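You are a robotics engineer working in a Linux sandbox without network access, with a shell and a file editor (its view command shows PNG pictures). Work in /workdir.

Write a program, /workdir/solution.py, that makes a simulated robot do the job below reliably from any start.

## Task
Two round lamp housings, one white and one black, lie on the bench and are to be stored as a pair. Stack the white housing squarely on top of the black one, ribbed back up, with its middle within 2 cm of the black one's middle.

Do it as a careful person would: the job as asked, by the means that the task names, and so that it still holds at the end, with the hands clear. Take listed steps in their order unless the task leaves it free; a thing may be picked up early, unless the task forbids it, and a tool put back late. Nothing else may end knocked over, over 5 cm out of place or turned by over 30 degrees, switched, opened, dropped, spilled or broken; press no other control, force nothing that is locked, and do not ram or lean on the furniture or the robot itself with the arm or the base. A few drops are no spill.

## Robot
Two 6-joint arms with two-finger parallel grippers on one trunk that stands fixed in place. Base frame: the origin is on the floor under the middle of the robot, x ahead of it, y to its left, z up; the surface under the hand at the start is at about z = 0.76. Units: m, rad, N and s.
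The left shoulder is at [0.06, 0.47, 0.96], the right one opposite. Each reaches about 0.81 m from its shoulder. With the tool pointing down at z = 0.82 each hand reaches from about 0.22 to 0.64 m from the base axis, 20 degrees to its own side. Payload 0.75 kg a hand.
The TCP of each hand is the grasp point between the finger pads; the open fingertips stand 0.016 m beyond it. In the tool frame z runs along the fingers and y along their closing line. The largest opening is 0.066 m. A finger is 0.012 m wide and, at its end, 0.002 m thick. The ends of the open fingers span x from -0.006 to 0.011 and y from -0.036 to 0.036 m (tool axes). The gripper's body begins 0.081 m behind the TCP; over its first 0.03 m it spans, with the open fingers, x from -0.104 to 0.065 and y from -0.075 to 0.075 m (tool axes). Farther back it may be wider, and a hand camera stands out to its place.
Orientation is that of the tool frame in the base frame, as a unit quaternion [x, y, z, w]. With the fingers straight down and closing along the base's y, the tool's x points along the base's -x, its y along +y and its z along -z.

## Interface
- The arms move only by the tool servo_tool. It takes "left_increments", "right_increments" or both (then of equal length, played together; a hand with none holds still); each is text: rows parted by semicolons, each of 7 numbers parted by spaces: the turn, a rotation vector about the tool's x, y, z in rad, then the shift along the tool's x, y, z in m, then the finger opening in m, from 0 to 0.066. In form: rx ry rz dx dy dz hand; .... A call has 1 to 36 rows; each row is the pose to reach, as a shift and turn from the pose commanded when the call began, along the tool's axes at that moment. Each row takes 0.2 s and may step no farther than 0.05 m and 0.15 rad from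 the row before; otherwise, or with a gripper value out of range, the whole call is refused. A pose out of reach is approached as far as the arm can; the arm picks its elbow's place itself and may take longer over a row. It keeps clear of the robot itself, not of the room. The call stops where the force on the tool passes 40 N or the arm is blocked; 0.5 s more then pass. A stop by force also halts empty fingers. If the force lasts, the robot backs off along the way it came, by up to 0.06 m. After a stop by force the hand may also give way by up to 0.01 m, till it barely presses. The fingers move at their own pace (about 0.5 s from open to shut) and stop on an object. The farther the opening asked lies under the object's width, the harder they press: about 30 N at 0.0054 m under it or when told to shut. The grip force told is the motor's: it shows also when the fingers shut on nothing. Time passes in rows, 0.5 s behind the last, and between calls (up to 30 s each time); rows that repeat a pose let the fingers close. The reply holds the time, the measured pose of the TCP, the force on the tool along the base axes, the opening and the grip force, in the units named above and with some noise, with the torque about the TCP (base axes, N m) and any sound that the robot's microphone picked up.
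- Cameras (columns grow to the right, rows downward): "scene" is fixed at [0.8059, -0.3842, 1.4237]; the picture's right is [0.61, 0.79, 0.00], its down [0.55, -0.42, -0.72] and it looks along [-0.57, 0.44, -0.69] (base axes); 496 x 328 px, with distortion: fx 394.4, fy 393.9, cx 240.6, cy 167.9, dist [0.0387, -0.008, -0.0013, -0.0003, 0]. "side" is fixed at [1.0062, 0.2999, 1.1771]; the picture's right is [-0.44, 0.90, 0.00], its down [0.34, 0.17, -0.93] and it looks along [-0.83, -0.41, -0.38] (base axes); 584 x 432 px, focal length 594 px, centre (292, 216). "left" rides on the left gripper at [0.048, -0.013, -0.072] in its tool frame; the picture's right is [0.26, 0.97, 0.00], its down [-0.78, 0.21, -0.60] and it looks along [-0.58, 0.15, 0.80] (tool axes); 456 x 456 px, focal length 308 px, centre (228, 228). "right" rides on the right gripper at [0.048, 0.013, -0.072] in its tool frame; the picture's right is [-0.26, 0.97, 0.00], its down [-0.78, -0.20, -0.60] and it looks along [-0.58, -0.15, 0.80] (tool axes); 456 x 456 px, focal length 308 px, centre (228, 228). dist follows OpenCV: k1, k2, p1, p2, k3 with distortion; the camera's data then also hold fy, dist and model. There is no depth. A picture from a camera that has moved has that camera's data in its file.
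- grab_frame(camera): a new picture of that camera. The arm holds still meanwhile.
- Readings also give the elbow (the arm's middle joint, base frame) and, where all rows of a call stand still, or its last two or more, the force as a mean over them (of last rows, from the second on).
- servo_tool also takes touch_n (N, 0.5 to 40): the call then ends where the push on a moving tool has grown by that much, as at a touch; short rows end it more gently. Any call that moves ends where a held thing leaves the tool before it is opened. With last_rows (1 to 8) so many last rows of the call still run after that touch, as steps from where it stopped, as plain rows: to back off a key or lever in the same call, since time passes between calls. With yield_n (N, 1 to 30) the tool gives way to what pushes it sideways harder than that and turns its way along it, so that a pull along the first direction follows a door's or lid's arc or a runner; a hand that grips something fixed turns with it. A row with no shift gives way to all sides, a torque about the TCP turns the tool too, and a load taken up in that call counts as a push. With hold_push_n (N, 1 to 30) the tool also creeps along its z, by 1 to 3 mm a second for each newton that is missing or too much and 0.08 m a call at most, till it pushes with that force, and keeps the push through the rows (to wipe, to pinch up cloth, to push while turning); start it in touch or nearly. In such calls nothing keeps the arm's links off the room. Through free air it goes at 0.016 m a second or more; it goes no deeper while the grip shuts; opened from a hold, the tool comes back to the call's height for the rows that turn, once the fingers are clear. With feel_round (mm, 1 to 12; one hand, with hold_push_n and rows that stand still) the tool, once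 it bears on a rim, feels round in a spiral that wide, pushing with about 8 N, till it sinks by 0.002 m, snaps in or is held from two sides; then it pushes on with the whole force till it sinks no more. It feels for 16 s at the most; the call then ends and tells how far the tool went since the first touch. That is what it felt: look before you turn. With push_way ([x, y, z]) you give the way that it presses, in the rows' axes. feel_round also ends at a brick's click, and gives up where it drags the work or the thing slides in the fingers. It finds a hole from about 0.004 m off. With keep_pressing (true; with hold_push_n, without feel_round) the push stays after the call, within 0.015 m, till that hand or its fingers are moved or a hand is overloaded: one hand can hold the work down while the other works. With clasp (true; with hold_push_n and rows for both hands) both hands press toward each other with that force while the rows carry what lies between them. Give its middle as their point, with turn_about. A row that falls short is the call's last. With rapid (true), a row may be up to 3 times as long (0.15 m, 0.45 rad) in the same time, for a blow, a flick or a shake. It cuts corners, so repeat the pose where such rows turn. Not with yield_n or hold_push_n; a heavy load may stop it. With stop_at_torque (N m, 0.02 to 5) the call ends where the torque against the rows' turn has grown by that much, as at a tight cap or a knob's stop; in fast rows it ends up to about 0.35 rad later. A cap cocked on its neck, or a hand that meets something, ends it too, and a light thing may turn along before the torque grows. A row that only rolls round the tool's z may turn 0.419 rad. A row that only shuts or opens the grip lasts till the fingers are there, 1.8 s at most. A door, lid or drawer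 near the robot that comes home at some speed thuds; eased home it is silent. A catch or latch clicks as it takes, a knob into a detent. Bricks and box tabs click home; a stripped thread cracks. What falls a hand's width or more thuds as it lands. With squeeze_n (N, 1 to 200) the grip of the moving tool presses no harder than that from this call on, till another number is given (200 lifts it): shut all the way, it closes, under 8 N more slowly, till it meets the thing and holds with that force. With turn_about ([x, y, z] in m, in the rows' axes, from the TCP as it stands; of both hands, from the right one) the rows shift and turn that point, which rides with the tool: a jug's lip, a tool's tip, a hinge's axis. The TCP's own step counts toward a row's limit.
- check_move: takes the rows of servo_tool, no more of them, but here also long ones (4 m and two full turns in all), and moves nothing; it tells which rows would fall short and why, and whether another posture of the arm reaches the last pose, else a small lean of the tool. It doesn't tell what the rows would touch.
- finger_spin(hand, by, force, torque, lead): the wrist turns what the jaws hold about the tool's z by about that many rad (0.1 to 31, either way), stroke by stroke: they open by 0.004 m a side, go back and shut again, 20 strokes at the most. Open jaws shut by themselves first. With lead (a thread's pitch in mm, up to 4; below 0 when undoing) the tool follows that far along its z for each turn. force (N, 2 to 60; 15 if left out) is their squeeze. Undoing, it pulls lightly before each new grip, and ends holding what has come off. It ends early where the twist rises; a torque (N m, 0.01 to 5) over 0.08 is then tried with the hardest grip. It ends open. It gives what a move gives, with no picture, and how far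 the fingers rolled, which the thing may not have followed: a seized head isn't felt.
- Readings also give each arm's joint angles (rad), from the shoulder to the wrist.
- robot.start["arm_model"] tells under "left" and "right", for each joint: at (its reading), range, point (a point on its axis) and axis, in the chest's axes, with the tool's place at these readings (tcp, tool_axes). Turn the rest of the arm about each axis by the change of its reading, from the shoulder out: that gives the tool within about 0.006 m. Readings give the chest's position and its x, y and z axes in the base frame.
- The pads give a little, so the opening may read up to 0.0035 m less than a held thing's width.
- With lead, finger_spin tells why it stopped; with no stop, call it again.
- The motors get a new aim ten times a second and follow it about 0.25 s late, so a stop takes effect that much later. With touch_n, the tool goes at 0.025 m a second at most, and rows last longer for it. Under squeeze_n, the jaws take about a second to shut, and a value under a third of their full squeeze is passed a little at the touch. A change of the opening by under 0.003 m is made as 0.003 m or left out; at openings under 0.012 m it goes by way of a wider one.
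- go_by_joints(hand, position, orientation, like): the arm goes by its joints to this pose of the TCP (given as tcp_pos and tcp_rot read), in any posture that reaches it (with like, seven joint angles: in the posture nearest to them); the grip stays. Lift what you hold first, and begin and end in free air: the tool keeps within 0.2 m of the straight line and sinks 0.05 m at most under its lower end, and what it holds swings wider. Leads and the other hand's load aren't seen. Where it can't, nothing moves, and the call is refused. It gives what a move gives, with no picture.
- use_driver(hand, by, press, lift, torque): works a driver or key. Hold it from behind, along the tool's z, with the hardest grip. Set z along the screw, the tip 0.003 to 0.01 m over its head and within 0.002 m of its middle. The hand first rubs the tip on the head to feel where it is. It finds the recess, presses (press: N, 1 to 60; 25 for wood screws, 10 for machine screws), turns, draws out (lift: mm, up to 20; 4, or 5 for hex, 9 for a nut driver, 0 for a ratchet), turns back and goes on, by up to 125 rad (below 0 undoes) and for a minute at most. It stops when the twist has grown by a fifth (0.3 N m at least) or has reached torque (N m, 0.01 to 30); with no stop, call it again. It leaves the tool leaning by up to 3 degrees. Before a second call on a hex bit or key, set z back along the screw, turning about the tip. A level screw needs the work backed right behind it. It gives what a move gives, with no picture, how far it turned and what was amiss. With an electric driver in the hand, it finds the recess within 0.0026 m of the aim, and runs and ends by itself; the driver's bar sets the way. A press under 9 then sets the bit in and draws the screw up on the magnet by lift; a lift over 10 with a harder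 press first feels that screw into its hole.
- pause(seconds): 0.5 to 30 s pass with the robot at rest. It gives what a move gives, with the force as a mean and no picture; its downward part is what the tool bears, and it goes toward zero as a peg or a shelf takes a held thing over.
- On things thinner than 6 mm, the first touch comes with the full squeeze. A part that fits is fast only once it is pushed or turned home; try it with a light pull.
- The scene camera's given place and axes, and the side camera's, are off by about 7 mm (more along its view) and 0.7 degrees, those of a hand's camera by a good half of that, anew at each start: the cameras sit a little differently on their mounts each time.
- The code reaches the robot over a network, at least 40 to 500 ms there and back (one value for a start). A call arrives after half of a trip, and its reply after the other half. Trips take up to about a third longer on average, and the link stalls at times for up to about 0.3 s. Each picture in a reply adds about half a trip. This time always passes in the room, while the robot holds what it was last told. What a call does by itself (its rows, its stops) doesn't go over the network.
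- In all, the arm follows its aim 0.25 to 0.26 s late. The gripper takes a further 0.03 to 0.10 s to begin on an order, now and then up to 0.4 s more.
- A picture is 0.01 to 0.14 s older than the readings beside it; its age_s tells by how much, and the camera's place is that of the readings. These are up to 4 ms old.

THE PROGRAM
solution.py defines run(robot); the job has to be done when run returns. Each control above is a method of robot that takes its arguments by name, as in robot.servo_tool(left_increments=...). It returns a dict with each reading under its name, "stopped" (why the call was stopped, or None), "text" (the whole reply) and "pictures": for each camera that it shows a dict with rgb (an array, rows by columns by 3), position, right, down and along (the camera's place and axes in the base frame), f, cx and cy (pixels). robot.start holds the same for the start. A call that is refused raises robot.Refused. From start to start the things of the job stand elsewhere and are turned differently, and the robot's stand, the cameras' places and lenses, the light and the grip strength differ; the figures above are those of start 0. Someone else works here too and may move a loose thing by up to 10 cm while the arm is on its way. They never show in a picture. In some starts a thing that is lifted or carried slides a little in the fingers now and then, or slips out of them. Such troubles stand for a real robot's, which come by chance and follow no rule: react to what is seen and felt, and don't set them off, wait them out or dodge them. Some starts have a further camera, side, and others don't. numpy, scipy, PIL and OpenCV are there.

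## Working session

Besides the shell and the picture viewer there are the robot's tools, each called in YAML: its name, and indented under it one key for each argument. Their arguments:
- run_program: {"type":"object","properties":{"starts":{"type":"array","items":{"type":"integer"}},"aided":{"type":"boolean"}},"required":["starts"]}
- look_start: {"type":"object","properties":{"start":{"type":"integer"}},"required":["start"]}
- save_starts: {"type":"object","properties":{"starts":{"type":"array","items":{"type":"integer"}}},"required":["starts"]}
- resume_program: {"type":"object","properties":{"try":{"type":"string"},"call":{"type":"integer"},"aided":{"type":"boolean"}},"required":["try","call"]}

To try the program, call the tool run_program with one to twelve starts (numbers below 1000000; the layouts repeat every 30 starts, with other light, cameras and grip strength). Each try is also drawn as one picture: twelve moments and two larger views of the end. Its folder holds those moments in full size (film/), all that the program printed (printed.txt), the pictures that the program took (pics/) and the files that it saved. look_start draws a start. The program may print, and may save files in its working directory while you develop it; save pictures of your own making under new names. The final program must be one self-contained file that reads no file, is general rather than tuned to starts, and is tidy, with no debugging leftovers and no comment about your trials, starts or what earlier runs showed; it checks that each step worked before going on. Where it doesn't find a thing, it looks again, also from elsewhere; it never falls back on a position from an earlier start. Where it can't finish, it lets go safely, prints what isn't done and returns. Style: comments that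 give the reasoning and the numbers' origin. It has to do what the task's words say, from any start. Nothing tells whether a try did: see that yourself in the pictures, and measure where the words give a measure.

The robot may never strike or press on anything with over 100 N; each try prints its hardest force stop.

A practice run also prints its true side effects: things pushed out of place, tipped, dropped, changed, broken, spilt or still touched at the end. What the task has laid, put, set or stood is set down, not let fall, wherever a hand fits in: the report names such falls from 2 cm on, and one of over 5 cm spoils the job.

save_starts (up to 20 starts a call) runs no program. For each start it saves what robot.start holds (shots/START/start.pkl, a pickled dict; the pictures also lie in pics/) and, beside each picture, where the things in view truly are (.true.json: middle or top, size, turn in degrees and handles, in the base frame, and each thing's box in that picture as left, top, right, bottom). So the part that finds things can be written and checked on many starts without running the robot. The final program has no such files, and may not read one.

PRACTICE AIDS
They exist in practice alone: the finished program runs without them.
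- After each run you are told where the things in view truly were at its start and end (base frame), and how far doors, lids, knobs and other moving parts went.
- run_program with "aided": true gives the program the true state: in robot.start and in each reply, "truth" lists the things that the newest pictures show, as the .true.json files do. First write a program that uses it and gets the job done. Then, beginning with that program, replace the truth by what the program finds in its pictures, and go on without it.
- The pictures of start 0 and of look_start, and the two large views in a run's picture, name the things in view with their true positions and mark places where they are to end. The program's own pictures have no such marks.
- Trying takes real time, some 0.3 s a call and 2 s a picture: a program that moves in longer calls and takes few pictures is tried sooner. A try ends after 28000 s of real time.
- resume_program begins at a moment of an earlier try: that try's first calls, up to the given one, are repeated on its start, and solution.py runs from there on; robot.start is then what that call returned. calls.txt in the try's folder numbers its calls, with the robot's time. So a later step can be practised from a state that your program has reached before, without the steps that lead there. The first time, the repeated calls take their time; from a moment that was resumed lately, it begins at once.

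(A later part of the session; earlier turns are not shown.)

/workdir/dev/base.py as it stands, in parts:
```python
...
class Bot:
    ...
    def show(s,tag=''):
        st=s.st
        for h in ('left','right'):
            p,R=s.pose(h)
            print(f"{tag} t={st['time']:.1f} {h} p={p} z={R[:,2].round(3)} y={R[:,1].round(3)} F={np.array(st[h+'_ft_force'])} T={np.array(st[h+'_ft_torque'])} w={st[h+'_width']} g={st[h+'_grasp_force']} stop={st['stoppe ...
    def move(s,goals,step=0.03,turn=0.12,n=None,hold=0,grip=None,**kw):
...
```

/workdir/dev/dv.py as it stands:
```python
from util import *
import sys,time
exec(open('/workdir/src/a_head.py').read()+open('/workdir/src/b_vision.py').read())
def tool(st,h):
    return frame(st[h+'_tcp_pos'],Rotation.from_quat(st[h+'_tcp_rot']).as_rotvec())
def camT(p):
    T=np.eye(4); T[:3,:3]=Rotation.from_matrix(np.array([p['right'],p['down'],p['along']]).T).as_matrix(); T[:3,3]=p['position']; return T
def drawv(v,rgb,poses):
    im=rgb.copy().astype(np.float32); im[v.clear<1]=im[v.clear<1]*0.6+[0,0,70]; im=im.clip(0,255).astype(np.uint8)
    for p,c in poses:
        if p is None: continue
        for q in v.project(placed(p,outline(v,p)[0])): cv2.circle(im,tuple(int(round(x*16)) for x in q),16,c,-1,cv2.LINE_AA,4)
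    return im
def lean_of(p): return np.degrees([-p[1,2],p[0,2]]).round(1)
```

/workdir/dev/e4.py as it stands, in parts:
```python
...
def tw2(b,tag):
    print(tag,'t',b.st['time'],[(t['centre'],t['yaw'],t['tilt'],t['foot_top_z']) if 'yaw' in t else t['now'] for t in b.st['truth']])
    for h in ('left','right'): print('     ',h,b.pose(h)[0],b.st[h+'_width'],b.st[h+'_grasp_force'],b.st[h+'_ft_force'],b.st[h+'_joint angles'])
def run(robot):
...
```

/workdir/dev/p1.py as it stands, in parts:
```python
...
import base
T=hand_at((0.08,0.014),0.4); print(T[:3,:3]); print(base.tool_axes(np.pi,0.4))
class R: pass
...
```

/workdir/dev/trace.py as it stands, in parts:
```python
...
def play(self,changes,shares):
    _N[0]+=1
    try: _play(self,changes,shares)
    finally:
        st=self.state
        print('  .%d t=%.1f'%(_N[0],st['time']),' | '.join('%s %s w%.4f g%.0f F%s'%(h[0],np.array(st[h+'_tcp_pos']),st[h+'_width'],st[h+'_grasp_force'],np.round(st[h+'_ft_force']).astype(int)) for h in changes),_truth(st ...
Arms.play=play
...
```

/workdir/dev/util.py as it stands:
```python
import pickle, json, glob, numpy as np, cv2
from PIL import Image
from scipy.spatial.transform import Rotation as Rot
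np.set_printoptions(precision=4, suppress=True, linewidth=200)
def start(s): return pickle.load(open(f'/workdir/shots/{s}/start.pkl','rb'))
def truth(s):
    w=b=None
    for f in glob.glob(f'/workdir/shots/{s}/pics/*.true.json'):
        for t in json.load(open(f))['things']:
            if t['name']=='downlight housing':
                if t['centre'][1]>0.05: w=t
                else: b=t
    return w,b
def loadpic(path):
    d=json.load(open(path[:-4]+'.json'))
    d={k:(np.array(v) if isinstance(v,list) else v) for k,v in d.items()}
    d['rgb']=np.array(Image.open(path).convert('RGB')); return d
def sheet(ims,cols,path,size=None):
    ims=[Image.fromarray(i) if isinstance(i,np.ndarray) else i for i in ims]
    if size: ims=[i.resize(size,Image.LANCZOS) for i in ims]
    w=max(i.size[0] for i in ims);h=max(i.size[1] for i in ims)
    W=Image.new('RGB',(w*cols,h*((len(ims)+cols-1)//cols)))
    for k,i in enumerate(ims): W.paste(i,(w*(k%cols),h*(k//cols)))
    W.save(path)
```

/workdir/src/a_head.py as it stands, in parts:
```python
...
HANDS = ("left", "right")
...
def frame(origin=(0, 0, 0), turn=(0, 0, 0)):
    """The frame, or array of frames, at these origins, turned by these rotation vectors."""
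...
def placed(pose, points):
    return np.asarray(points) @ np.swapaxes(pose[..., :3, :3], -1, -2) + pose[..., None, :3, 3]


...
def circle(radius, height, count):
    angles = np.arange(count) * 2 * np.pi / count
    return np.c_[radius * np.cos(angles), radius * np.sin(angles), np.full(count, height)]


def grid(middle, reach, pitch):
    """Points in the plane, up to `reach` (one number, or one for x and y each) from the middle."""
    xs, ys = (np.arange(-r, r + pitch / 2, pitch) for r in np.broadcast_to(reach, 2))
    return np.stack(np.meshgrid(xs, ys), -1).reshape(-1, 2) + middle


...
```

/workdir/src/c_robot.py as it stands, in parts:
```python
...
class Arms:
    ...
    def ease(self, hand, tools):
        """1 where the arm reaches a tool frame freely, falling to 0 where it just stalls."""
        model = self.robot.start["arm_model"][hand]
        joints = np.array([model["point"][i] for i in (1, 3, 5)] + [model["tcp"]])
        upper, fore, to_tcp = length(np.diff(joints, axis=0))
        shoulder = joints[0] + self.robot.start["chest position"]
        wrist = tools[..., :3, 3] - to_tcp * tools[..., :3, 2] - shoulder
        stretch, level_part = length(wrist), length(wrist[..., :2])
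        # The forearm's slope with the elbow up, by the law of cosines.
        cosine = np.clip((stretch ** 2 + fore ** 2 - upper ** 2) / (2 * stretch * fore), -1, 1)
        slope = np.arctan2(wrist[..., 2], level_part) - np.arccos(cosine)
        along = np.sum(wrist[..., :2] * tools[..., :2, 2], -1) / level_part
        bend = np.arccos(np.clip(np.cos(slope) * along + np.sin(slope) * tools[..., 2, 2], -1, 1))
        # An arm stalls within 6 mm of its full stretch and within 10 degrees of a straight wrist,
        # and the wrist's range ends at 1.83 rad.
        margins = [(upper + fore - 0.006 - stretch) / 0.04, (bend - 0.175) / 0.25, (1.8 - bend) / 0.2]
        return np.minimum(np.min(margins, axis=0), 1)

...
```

```bash
cd /workdir/dev; cat > f1.py <<'EOF'
from dv import *
import matplotlib; matplotlib.use('Agg'); import matplotlib.pyplot as plt
J6=[0,1,3,4,5,6]
def fk(m,q):
    T=np.eye(4); cols=[]
    for i,a in zip(J6,q):
        p=np.array(m['point'][i]); ax=np.array(m['axis'][i]); ax=ax/np.linalg.norm(ax)
        cols.append((placed(T,[p])[0],T[:3,:3]@ax))
        T=T@frame(p,ax*(a-m['at'][i]))@frame(-p)
    E=np.eye(4); E[:3,:3]=Rotation.from_matrix(np.array(m['tool_axes']).T).as_matrix(); E[:3,3]=m['tcp']
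    T=T@E
    J=np.array([np.r_[np.cross(a,T[:3,3]-p),a] for p,a in cols]).T
    return T,J
def twist(A,B): return np.r_[(B-A)[:3,3],Rotation.from_matrix(B[:3,:3]@A[:3,:3].T).as_rotvec()]
def ik(m,q,goal):
    q=np.array(q,float)
    for _ in range(20):
        T,J=fk(m,q); q+=np.linalg.solve(J,twist(T,goal))
    return q
def load(run):
    st,log=pickle.load(open('/workdir/runs/%s/log.pkl'%run,'rb')); out={}
    for h in HANDS:
        m=st['arm_model'][h]; cmd=tool(st,h); C=frame(st['chest position']); rows=[]; q0=np.array(st[h+'_joint angles'])[J6]
        for ch,s in log:
            if h in ch: cmd=cmd@frame(ch[h][3:],ch[h][:3])
            q=np.array(s[h+'_joint angles'])[J6]; T,J=fk(m,q); meas=tool(s,h)
            err=twist(C@T,meas)
            lag=ik(m,q,T@np.linalg.inv(meas)@cmd)-q
            tau=J.T@np.r_[s[h+'_ft_force'],s[h+'_ft_torque']]
            rows.append(dict(q=q,dq=q-q0,lag=lag,tau=tau,err=err,w=s[h+'_width'],stop=s['stopped'],t=s['time'])); q0=q
        out[h]=rows
    return out
if __name__=='__main__':
    fig,ax=plt.subplots(6,6,figsize=(21,17))
    for k,run in enumerate(['008_start1','008_start17','008_start12']):
        D=load(run)
        for h,mk in (('left','o'),('right','x')):
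            R=[r for r in D[h] if r['t']<135]
            print(run,h,'fk err',np.abs([r['err'] for r in R]).max(0),[r['stop'] for r in R if r['stop']])
            for j in range(6):
                c=['b' if r['w']>0.05 else 'r' for r in R]
                ax[2*k,j].scatter([np.arcsinh(r['dq'][j]/0.003) for r in R],[r['lag'][j]*1000 for r in R],c=c,marker=mk,s=14); ax[2*k,j].grid(True); ax[2*k,j].set_title('%s j%d lag vs dq'%(run,j))
                ax[2*k+1,j].scatter([r['lag'][j]*1000 for r in R],[r['tau'][j] for r in R],c=c,marker=mk,s=14); ax[2*k+1,j].grid(True); ax[2*k+1,j].set_title('tau vs lag')
    plt.tight_layout(); plt.savefig('tmp.png',dpi=80)
EOF
python3 f1.py
```

```text
Traceback (most recent call last):
  File "/workdir/dev/f1.py", line 2, in <module>
    import matplotlib; matplotlib.use('Agg'); import matplotlib.pyplot as plt
    ^^^^^^^^^^^^^^^^^
ModuleNotFoundError: No module named 'matplotlib'
```

View /workdir/dev/tmp.png

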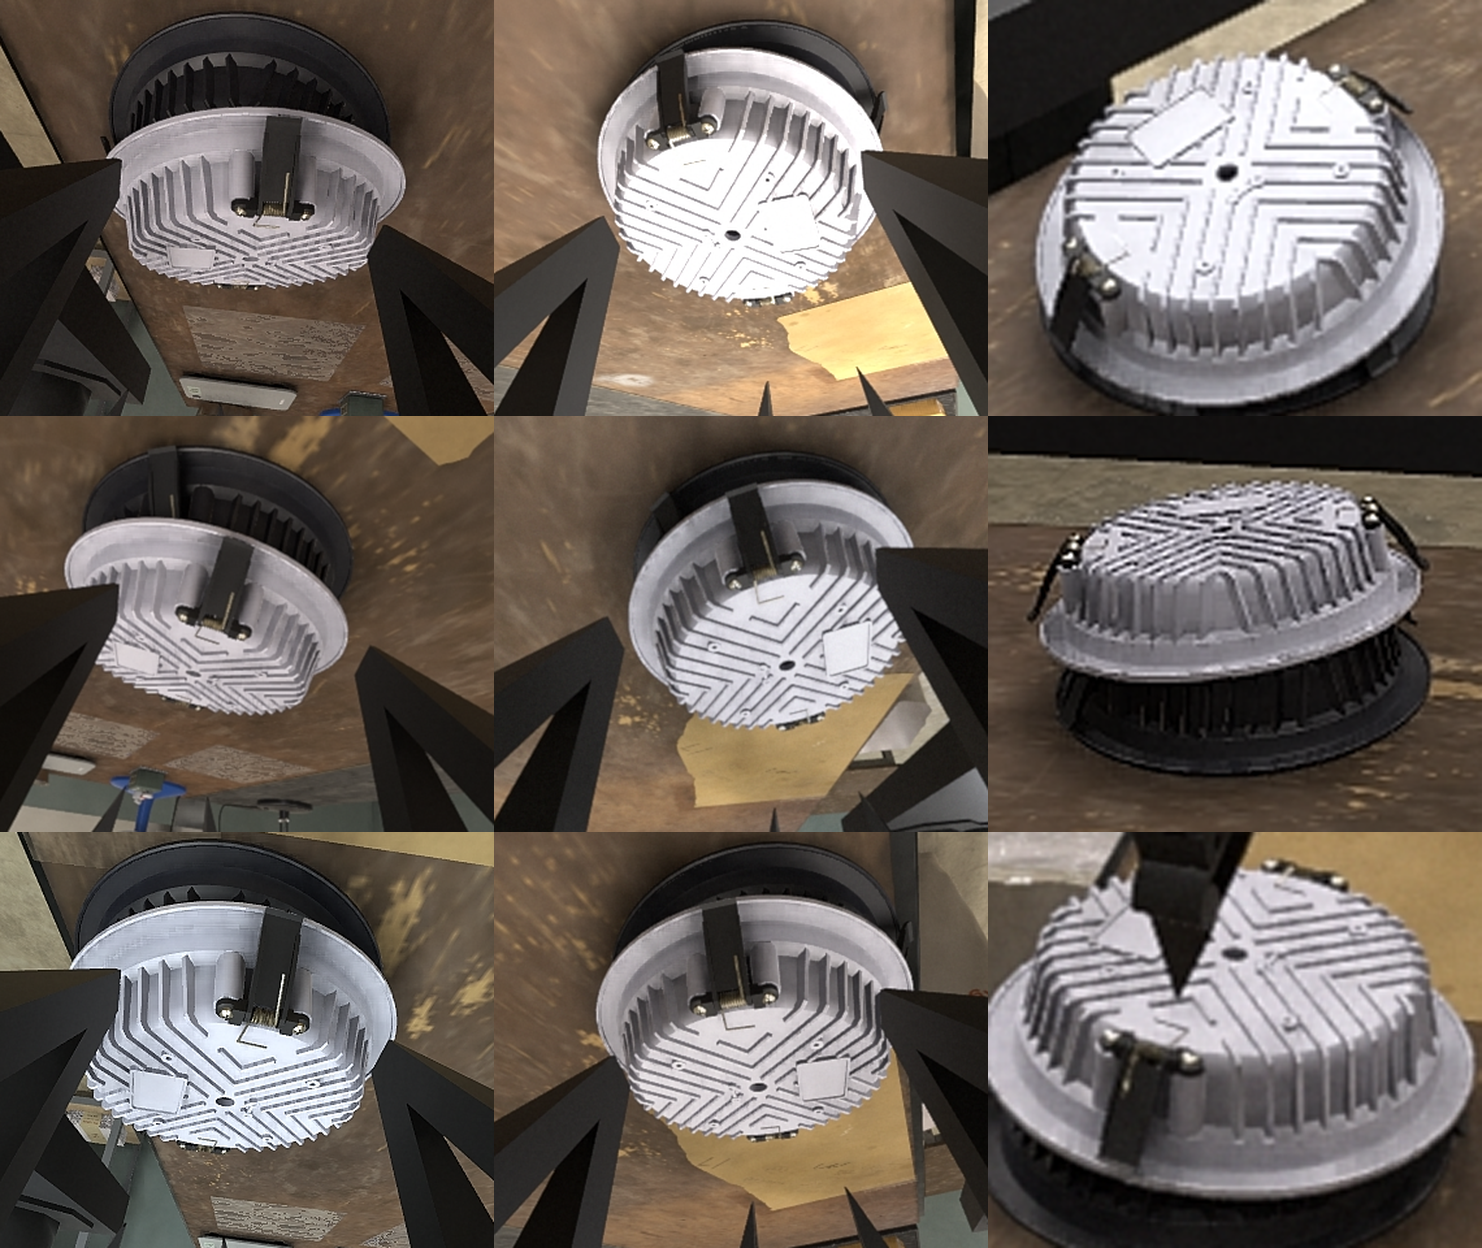

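```bash
cd /workdir/dev; python3 - <<'EOF'
s=open('f1.py').read()
s=s.replace("import matplotlib; matplotlib.use('Agg'); import matplotlib.pyplot as plt\n","")
s=s[:s.index("if __name__")]+'''
def scat(series,title,W=260,H=200):
    im=np.full((H,W,3),255,np.uint8)
    X=np.concatenate([s[0] for s in series]);Y=np.concatenate([s[1] for s in series])
    mx=np.percentile(np.abs(X),98)*1.1+1e-9;my=np.percentile(np.abs(Y),98)*1.1+1e-9
    cv2.line(im,(0,H//2),(W,H//2),(180,)*3);cv2.line(im,(W//2,0),(W//2,H),(180,)*3);cv2.rectangle(im,(0,0),(W-1,H-1),(0,0,0))
    for x,y,c in series:
        for a,b in zip(x,y): cv2.circle(im,(int(W/2*(1+a/mx)),int(H/2*(1-b/my))),2,c,-1)
    cv2.putText(im,'%s x%.3g y%.3g'%(title,mx,my),(3,12),0,0.4,(0,0,0),1,cv2.LINE_AA)
    return im
if __name__=='__main__':
    ims=[]
    for k,run in enumerate(sys.argv[1:]):
        D=load(run); G=[]
        for h,c in (('left',((0,0,255),(255,0,0))),('right',((0,180,0),(255,150,0)))):
            R=[r for r in D[h] if r['t']<135]
            print(run,h,'fk err',np.abs([r['err'] for r in R]).max(0),[r['stop'] for r in R if r['stop']])
            G+=[([r for r in R if r['w']>0.05],c[0]),([r for r in R if r['w']<=0.05],c[1])]
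        for j in range(6): ims.append(scat([([np.arcsinh(r['dq'][j]/0.003) for r in R],[r['lag'][j]*1000 for r in R],c) for R,c in G],'j%d lag/dq'%j))
        for j in range(6): ims.append(scat([([r['lag'][j]*1000 for r in R],[r['tau'][j] for r in R],c) for R,c in G],'j%d tau/lag'%j))
    sheet(ims,6,'tmp.png')
'''
open('f1.py','w').write(s)
EOF
python3 f1.py 008_start1 008_start17 008_start12
```

```text
008_start1 left fk err [0.0009 0.0009 0.001  0.0029 0.0036 0.0025] ['stopped in row 1 (right hand): the held thing left the tool; the commanded pose is now the measured one']
008_start1 right fk err [0.001  0.0007 0.0011 0.0026 0.003  0.0027] ['stopped in row 1 (right hand): the held thing left the tool; the commanded pose is now the measured one']
008_start17 left fk err [0.0008 0.0006 0.0009 0.0022 0.0027 0.0028] []
008_start17 right fk err [0.0006 0.0006 0.0009 0.0022 0.0026 0.0024] []
008_start12 left fk err [0.0007 0.0007 0.0006 0.002  0.0023 0.0031] []
008_start12 right fk err [0.0009 0.0006 0.0008 0.0021 0.0023 0.0027] []
```

View /workdir/dev/tmp.png

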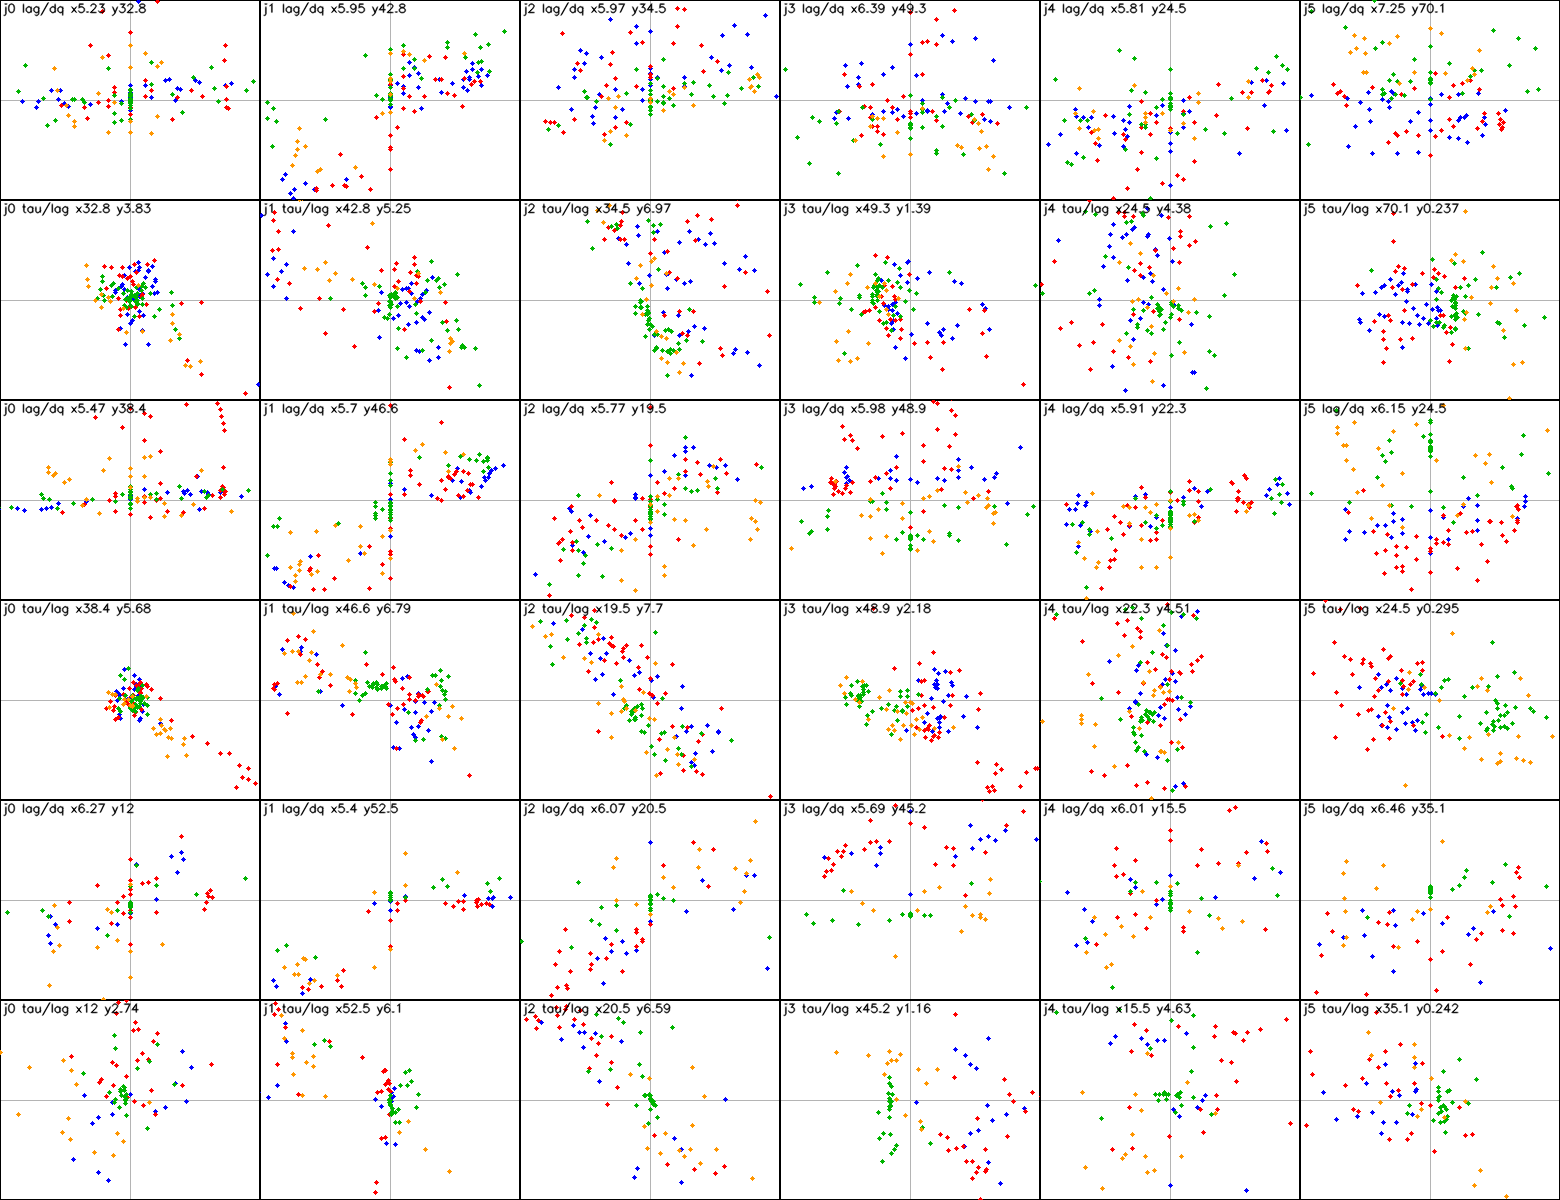

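```bash
cd /workdir/dev; cat > f2.py <<'EOF'
from f1 import *
def series(run,h,x):
    st,log=pickle.load(open('/workdir/runs/%s/log.pkl'%run,'rb'))
    m=st['arm_model'][h]; cmd=frame(np.array(st[h+'_tcp_pos'])+x[:3],x[3:6])@frame(turn=(0,np.pi,0)); q0=np.array(st[h+'_joint angles'])[J6]; rows=[]
    for ch,s in log:
        if s['stopped']: break
        if h not in ch: continue
        cmd=cmd@frame(ch[h][3:],ch[h][:3])
        q=np.array(s[h+'_joint angles'])[J6]; T,J=fk(m,q); meas=tool(s,h)
        lag=np.linalg.solve(J,twist(meas,cmd))
        rows.append((q-q0,lag,s[h+'_width'],np.r_[s[h+'_ft_force'],s[h+'_ft_torque']],J,twist(meas,cmd),q)); q0=q
    return rows
if __name__=='__main__':
  for run,h in (('008_start12','left'),('008_start17','right')):
    def res(x):
        r=[]
        for dq,lag,w,*_ in series(run,h,x):
            if w>0.05:
                ok=np.abs(dq)>0.004; r.append((lag-x[6:12]-x[12:18]*np.sign(dq))*ok)
        return np.concatenate(r)
    o=least_squares(res,np.zeros(18),loss='soft_l1',f_scale=0.002); x=o.x
    print(run,h,'init',x[:6]*1000,'mid',x[6:12]*1000,'half',x[12:]*1000,'rms',np.sqrt(np.mean(o.fun[o.fun!=0]**2))*1000)
    for dq,lag,w,F,J,e,q in series(run,h,x)[:42]:
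        print('%.3f'%w,' '.join('%5d'%v for v in dq*1000),'|',' '.join('%4d'%v for v in lag*1000),'|',' '.join('%5.1f'%v for v in J.T@F),'|',F.round(1))
EOF
python3 f2.py
```

```text
008_start12 left init [ 3.0024  0.3822  5.4904 -2.6025 13.9152  6.9365] mid [ -9.1626  -4.2716 -24.5132  -7.0647  -2.0232   2.3432] half [ 1.4013 23.0082  6.273   1.739   4.4228  0.2292] rms 3.0564019415905777
0.066  1299   225   365    63  -955   593 |   -6   20  -30  -11   -5    2 |  -0.3   0.2   4.0  -0.1   2.6   0.0 | [-10.3   6.8   2.8   0.1   0.4  -0. ]
0.066     5     2   -13    21    -7    -8 |   -9   20  -33   -4   -1   -5 |   0.1   0.7   5.1  -0.2   3.1  -0.0 | [-13.1   7.5   2.1   0.3   0.3  -0. ]
0.066    11   105   -16    47   -67   -26 |   -6   19  -30  -12   -8    2 |  -0.0   0.5   4.9  -0.2   2.9  -0.0 | [-12.6   8.    3.8   0.2   0.3  -0. ]
0.066    15   107    -4     0  -112    18 |  -11   20  -30   -9   -7    0 |  -0.2   0.2   4.4  -0.1   2.6   0.0 | [-11.2   7.7   5.3   0.1   0.4  -0. ]
0.013     2     2    -1    -2    -7     1 |  -12   18  -27   -6   -2   -2 |   0.3  -0.0   3.7   0.1   2.1   0.1 | [-10.7   6.1   4.5  -0.1   0.1   0. ]
0.013    -2   -10    29    35   -44   -35 |  -14  -18   -8   -7   -8    0 |   0.1   0.3  -4.8   0.0  -2.3  -0.1 | [14.5 -9.2 -5.7  0.3  0.4 -0.1]
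0.013    -1   -25    22     0    -4     0 |  -13  -27  -14  -18   -6   12 |  -0.1   2.2  -4.3   0.1  -2.2  -0.0 | [ 16.1  -9.9 -10.    0.3   0.5  -0.1]
0.013     0   -13     0    -8     2    11 |  -11  -24  -22  -17   -6   10 |  -0.2   4.4   0.8  -0.0  -0.3   0.0 | [  5.4  -3.1 -11.7  -0.   -0.    0. ]
0.013   -28     0   -24   211    50  -433 |  -15   -7  -32   -7    3   -4 |   0.6   3.5   4.8  -0.1   1.7   0.1 | [-8.3  3.5 -5.2 -0.1 -0.2  0.2]
0.013   -28    32   -78   103   121  -327 |  -12   12  -26   -6   -8    2 |   0.6   0.4   4.2  -0.4   2.2  -0.0 | [-11.6   6.    3.1   0.2  -0.    0. ]
0.013     0    14     0     2   -17     2 |  -10   16  -20   -8    0    4 |  -0.4  -2.3  -2.3   0.2  -0.5   0.1 | [ 3.7 -1.2  4.5  0.1  0.4 -0.1]
0.013    -7    55   -70    40   129  -246 |  -11   16  -39  -15    5   13 |   1.1   1.0   5.5  -0.7   2.7  -0.1 | [-15.4   7.6   3.    0.2  -0.4   0.1]
0.013     0     1   -22    -8     6    14 |  -11   15  -35  -10    5    4 |   1.1   1.8   6.2  -0.6   3.1   0.1 | [-16.1   7.9   1.7   0.   -0.2   0.2]
0.013     3    66  -124    -6   135  -191 |  -10   15  -36   -6    6    4 |   1.6   1.8   5.9  -0.8   3.1  -0.1 | [-16.5   7.6   1.5   0.2  -0.4   0.1]
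0.013    18    31   -24   -51     2    50 |   -5   18  -34  -15   -4   15 |   1.0   1.2   5.9  -0.5   3.5  -0.0 | [-16.4   9.4   3.7  -0.1  -0.    0. ]
0.066     1     0    -2    -5    -2    10 |   -8   18  -34  -10    0    3 |   0.5   0.6   4.4  -0.4   2.7   0.1 | [-12.4   7.6   3.6  -0.1   0.1   0.1]
0.066   -75  -190    -8   -63   246    35 |  -10  -26  -29   -8    1    7 |   0.1   4.7   3.4  -0.5   0.2   0.0 | [ -2.5   0.9 -10.3  -0.2  -0.3   0.1]
0.066    -7   -40   -12    -5    12    12 |   -8  -26  -26   -6   -2    1 |  -0.6   3.6   1.2  -0.4  -0.4   0.0 | [ 4.2 -0.8 -7.4 -0.   0.3 -0.1]
0.066   -53    -1   137   380  -170  -357 |  -10   14  -16   -1   -6   -3 |  -0.5  -2.6  -3.3   0.7  -0.8  -0.0 | [ 5.8 -2.1  5.3  0.1  0.3 -0.2]
0.066    -1    32    17    11    -9    -8 |  -10   18  -18   -9   -3    3 |  -0.4  -2.7  -2.5   0.5  -0.3  -0.1 | [ 3.2 -0.7  5.6  0.1  0.2 -0.2]
0.066    20   105     0    33   -55   -38 |   -6   13  -28   -4   -9    2 |   1.3  -0.4   3.9  -0.7   2.9  -0.1 | [-12.8   6.1   5.3   0.    0.3  -0.2]
0.066    18    90    -5    95   -78  -110 |   -8   17  -33   -3   -7    4 |   0.9  -0.1   4.4  -1.0   2.7  -0.1 | [-13.3   7.8   5.9  -0.    0.2  -0.2]
0.013     0     0    -2    10    -7    -2 |   -8   16  -30  -11    0    2 |   0.4  -0.9   2.5  -0.2   1.8   0.2 | [-8.8  5.   5.6 -0.1  0.2  0.1]
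0.013     5   -11    -2   -43    31    56 |  -13  -30  -31  -17    8   13 |   0.4   5.5   2.1  -0.6  -1.1   0.1 | [  1.6  -3.  -12.9   0.1  -0.3   0.3]
0.013    -3   -45     0   -11    14    18 |  -14  -32  -29   -9    0    3 |   0.5   5.2   3.0  -0.8  -0.5   0.0 | [ -1.   -1.1 -11.1   0.2  -0.3   0.3]
0.013     0   -55    -9   -35    34    56 |  -14  -31  -29   -9   -1    2 |   1.2   5.9   4.1  -0.9   0.2   0.0 | [ -3.2  -1.1 -12.   -0.   -0.2   0.2]
0.013    70     0   -60   -25   -17    95 |   -9    6  -36   -7   -7    1 |   1.3   2.6   6.1  -1.2   3.2   0.1 | [-13.8   8.3  -1.    0.1   0.5  -0.2]
0.013     5    26   -11     7    -8   -10 |   -8   17  -34   -7   -3    8 |   1.8   0.6   5.3  -0.8   3.4   0.0 | [-16.    8.6   2.9  -0.1   0.2  -0.1]
0.013    79    53   -74   -28   -19   106 |  -11   19  -39  -10    1   10 |   1.9   0.7   5.2  -0.7   3.4  -0.0 | [-15.5   9.7   3.   -0.    0.2  -0.2]
0.013     0     0    -4    -3     0     3 |  -13   19  -37   -6    7    6 |   2.4   1.0   5.6  -0.8   3.3  -0.1 | [-17.1   9.5   1.9  -0.1  -0.2   0. ]
0.013    64    56  -104   -30     5    95 |  -11   17  -33  -12    3   12 |   2.1   0.5   5.0  -0.7   3.0  -0.1 | [-16.5  10.8   2.2  -0.2  -0.5   0.2]
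0.013    64    58  -110   -46     0   112 |  -12   22  -41  -18    9   19 |   1.9   0.5   4.7  -0.6   3.1  -0.1 | [-15.3  11.9   2.4  -0.1  -0.3   0.1]
0.013    60    82  -152   -58    22   119 |  -13   22  -44  -17   16   20 |   2.8   0.9   5.3  -0.4   3.7  -0.1 | [-17.9  14.5   2.2  -0.2  -0.3   0.1]
0.013    54    94  -186   -64    49   131 |  -14   24  -50  -18   23   14 |   2.7   1.8   5.8  -0.4   4.2  -0.0 | [-19.   17.8   1.2  -0.2  -0.3   0.2]
0.013     0    21    -2    10   -18   -12 |  -14   23  -35  -13   14   -1 |   0.9  -2.4  -0.3   0.3   0.9   0.0 | [-4.   3.   5.   0.2  0.1 -0. ]
0.013     0     1     2     4    -2    -8 |  -15   21  -21  -13    6   -8 |   0.1  -5.1  -4.6   1.0  -1.7   0.1 | [ 5.8 -7.8  6.4  0.1  0.2 -0.1]
0.013    -1    -3    11    17   -13   -19 |  -15   20  -16  -27   10    0 |   1.0  -5.6  -4.4   1.3  -1.5   0.1 | [ 1.8 -5.6  7.2 -0.4 -0.1  0.2]
0.066     0     0     0     0     0     2 |  -15   21  -16  -27   10    0 |  -0.1   0.0   0.0  -0.0  -0.0   0.0 | [ 0.1  0.   0.   0.  -0.   0. ]
0.066   -70  -187   199   -19    76   -43 |  -12  -32  -14   -7    3    2 |  -2.2   0.5  -5.4   0.4  -4.8   0.0 | [ 18.6 -17.   -5.   -0.2  -0.3   0.2]
0.066    -2   -55     8    23    -1    -1 |  -12  -28  -20   -4    0    1 |  -2.0   0.1  -5.1   0.4  -3.9  -0.0 | [ 18.2 -16.1  -1.9   0.3   0.2  -0.2]
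0.066   -67  -164    74    -6   100    -8 |  -10  -26  -17  -11    5    1 |  -1.6   0.9  -4.5   0.6  -4.2   0.1 | [ 16.4 -14.1  -1.7  -0.2  -0.2   0.2]
008_start17 right init [-6.1204  3.3713  7.053   1.3126 -1.5768 11.5856] mid [13.5648 -8.887  -0.6721 -2.2287 -8.7954  2.98  ] half [ 1.9071 15.0535  8.0926  1.3651  2.6585  2.0103] rms 4.010981221516004
0.066  -391  -750  1426   440  -987 -2094 |    9  -24    9    9  -11   -8 |  -0.7   0.5  -4.2   0.2  -2.3  -0.1 | [11.1 10.2 -2.7 -0.2  0.2  0.2]
0.066    -7   -14     6     9    -1   -14 |   12  -23    7   -4  -13    3 |  -0.5  -0.1  -4.7   0.3  -2.3  -0.1 | [11.  10.5 -1.  -0.3  0.3  0.2]
0.066    -1   -11     5     3    -4    -1 |   17  -13    1  -10  -10   11 |  -0.3   1.1  -0.4  -0.1  -0.6  -0.0 | [ 3.4  2.8 -3.4 -0.1  0.   0. ]
0.066   218   653  -922  -216   184   410 |   16    4  -10   -7   -1    7 |   0.8   2.0   6.1  -0.2   3.7   0.0 | [-12.5 -17.6  -1.2   0.4  -0.2  -0.1]
0.066     4    19   -14    -3     9     7 |   15    2   -6   -2   -3    6 |   0.6   1.6   6.2  -0.4   3.9  -0.1 | [-12.9 -19.1  -0.1   0.2  -0.3  -0. ]
0.066    37   111   -39   -63   -57    74 |   13    2   -7   -3  -11    4 |   0.1   1.7   6.0  -0.1   4.2   0.1 | [-10.8 -18.2   2.7  -0.3   0.3   0. ]
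0.066     2    91   -36     6   -66    -9 |   15    1    0   -1  -23    0 |   0.5   0.7   5.2  -0.2   3.8  -0.1 | [-11.1 -17.7   5.4  -0.4   0.1   0.1]
0.066     4     0     0    -4   -21     4 |   13    0    6    4  -12   -3 |  -0.4  -2.7  -2.6   0.1  -0.9   0.0 | [ 3.5  4.6  3.5 -0.3  0.3  0. ]
0.066     0     0     7    13     4   -18 |   11   -2   10   -2   -8    7 |   0.0  -2.8  -3.1   0.1  -1.6  -0.0 | [ 3.1  5.6  2.3  0.1 -0.2 -0. ]
0.066     0     0    12    -9     0    14 |    9   -5    0    0   -2    3 |   0.1  -0.8   0.1   0.1   0.1   0.0 | [-1.8 -2.7  1.7  0.4 -0.2 -0. ]
0.066   -31  -325   207    -7   148    -3 |    9  -40   10    1   -6    0 |  -0.5   0.6  -5.1   0.2  -4.1   0.0 | [11.7 17.9 -4.4  0.3 -0.2 -0.1]
0.066   -16    76  -130    72    -7   -67 |   11    7  -13    0   -5    0 |   1.2   1.6   6.0  -0.3   3.9  -0.0 | [-13.  -17.5  -0.4   0.   -0.1  -0. ]
0.066     0    49   -27     0     2     0 |   13    5  -10   -3   -6    2 |   0.2   0.6   4.7  -0.2   3.4   0.0 | [-10.  -15.6   1.7  -0.1   0.1  -0. ]
0.066    35   107   -36   -68   -57    70 |   15    5   -9   -6  -12    5 |   0.2   1.3   5.7  -0.1   4.1   0.1 | [-10.9 -17.9   3.1  -0.3   0.3   0. ]
0.066    12    91   -26    -3   -80     2 |   13    5  -11    0   -8    0 |  -0.1   0.9   5.1  -0.1   3.7   0.1 | [ -9.7 -17.1   4.8  -0.3   0.3   0. ]
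0.013     1     0    -2    -1    -4     5 |   12    4   -8    0   -5   -1 |   0.0   1.1   5.1  -0.0   3.1   0.1 | [-10.6 -18.    3.5   0.4  -0.1  -0.1]
0.013     6     0   -14    -9    49     7 |    6  -41    3    1   -8    0 |   0.4   4.7   2.8  -0.1   0.4   0.0 | [-1.6 -1.  -7.9  0.3 -0.3 -0.1]
0.013   -11   -36     2     2     4    -5 |   10  -48    5    3   -9    7 |  -0.3   1.2  -5.8  -0.1  -4.4  -0.1 | [15.8 25.8 -8.6 -0.5  0.1  0.1]
0.013     2   -45    -4    -6    54    20 |   13  -51   -2   -2   -8   10 |  -0.4   5.9   3.2  -0.2   0.3   0.0 | [  0.5   0.  -10.3   0.3  -0.2  -0.1]
0.013     0    -1    -5    -1     2     1 |   17  -52   -7   -6  -11   10 |   0.2   7.1   4.9  -0.2   1.3   0.1 | [ -2.5  -3.2 -11.3   0.2  -0.2  -0.1]
0.013   -22  -119   202    20   -96   -46 |   19  -47    5    1  -16    2 |  -1.6   1.2  -4.1  -0.3  -3.0  -0.0 | [12.7 15.7 -5.5 -0.4  0.1 -0. ]
0.013     0    -4    18     5    -9    -5 |   21  -40   -1    7  -11   -5 |  -1.1   1.7  -1.1  -0.4  -1.3  -0.0 | [ 5.9  6.4 -4.8 -0.1 -0.2 -0.1]
0.013     0    -1     2     3     5   -14 |   24  -32   -8    4  -10    4 |  -1.6   3.7   3.2  -0.7   0.8  -0.1 | [-0.3 -5.8 -6.2  0.3 -0.4 -0. ]
0.013   -19   -79   173    35   -72   -56 |   20  -45    0    7  -19    6 |  -2.0   1.6  -2.9  -0.4  -2.1  -0.1 | [11.2 10.6 -5.8 -0.4  0.2  0.2]
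0.013   -37   -95   163    53   -63   -79 |   22  -53    5    8  -29    6 |  -1.5   3.1  -1.4  -0.5  -1.3  -0.2 | [ 9.6  8.6 -8.1 -0.6  0.2  0.2]
0.013   -35   -93   159    54   -65   -88 |   23  -50    0    8  -28    8 |  -1.7   3.3  -0.9  -0.6  -1.0  -0.2 | [ 9.4  6.4 -8.4 -0.6  0.3  0.2]
0.013   -46   -79   133    75   -39  -119 |   25  -46    1    7  -29    8 |  -2.2   3.3  -0.6  -0.7  -1.0  -0.2 | [10.   4.2 -8.8 -0.5  0.3  0.2]
0.013   -46   -76   130    69   -41  -117 |   24  -42   -3   11  -21    5 |  -1.8   2.7  -0.3  -0.6  -0.7  -0.2 | [ 8.   2.1 -7.5 -0.4  0.3  0.3]
0.013    29    -8     7   -44    -5    74 |   25  -41    0   24  -21  -12 |  -3.2   3.2   0.0  -0.6  -1.1   0.0 | [10.3  0.5 -9.5 -0.2  0.2  0. ]
0.013     2    -5     0    14    -2   -24 |   22  -33    1   31  -21  -14 |  -1.9   1.7  -0.8  -0.6  -0.9  -0.3 | [ 8.2  1.8 -5.3 -0.4  0.2  0.3]
0.013    -4     0     4    19     0   -16 |   25  -26    0   19  -19    2 |  -2.2   1.4  -0.1  -0.6  -1.1  -0.2 | [ 5.8 -1.1 -5.3  0.1 -0.5  0. ]
0.013    -3    18    10    50   -37   -53 |   30    2   -6   13  -20    7 |  -2.5  -1.1   2.9  -0.9   1.2  -0.2 | [ -1.9 -13.5   7.   -0.3   0.2   0.2]
0.013     3    17     1    -9    -5    28 |   31   11  -12    8  -15   -6 |  -3.2  -0.4   5.0  -0.7   2.0   0.2 | [ -4.2 -18.1   7.4  -0.1   0.5  -0. ]
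0.014     2     6    -1     3     0   -10 |   30   14  -15    1  -13  -11 |  -2.2  -1.3   5.6  -0.4   2.4   0.3 | [ -8.9 -19.3  10.1   0.    0.2  -0.3]
0.066    12     5    -8    -1    -4    -9 |   19    9   -7    0  -11    0 |  -0.8   0.6   4.8  -0.3   1.7   0.2 | [ -7.4 -12.2   2.7   0.1  -0.2  -0.3]
0.066   -44  -252    27  -152   234   127 |   13  -24    8   -5   -8   10 |  -0.4   1.1  -3.8   0.3  -2.7   0.1 | [ 9.8 11.2 -6.3  0.3 -0.3 -0.2]
0.066  -215   107   -71   339   175  -398 |    9    8   -4    9   -7   -9 |   1.4   0.4   4.5  -0.8   2.2  -0.1 | [-11.9  -7.    0.7  -0.   -0.4  -0.1]
0.066    -2    33   -12     9     0   -12 |   11    8  -10    0   -4   -1 |   1.8   0.0   4.1  -0.5   2.5  -0.1 | [-11.9  -6.1   2.6  -0.1  -0.1   0. ]
0.066    73    66     4    14  -104   -10 |   17    7    8   -2  -16    2 |  -0.2  -2.5  -2.1   0.4   0.1  -0.0 | [ 1.6  0.3  6.7 -0.   0.3  0.2]
0.066    40   110    30   126  -124  -123 |   15    9    4   -1   -8    7 |  -0.6  -2.6  -2.5   0.3  -0.2  -0.1 | [ 3.5  0.9  6.2 -0.   0.3  0.2]
0.013     1     0     0     1    -3     2 |   14    8    2   -4   -6    8 |  -0.3  -2.7  -1.5   0.1   0.2  -0.1 | [ 0.6 -1.2  7.2  0.   0.2  0.2]
0.013   107  -118    20  -354   -51   385 |    9  -26    5   -8   -5    7 |   0.3   1.5  -3.8   0.5  -1.9   0.1 | [ 9.1 12.9 -7.8 -0.2  0.3  0. ]
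```

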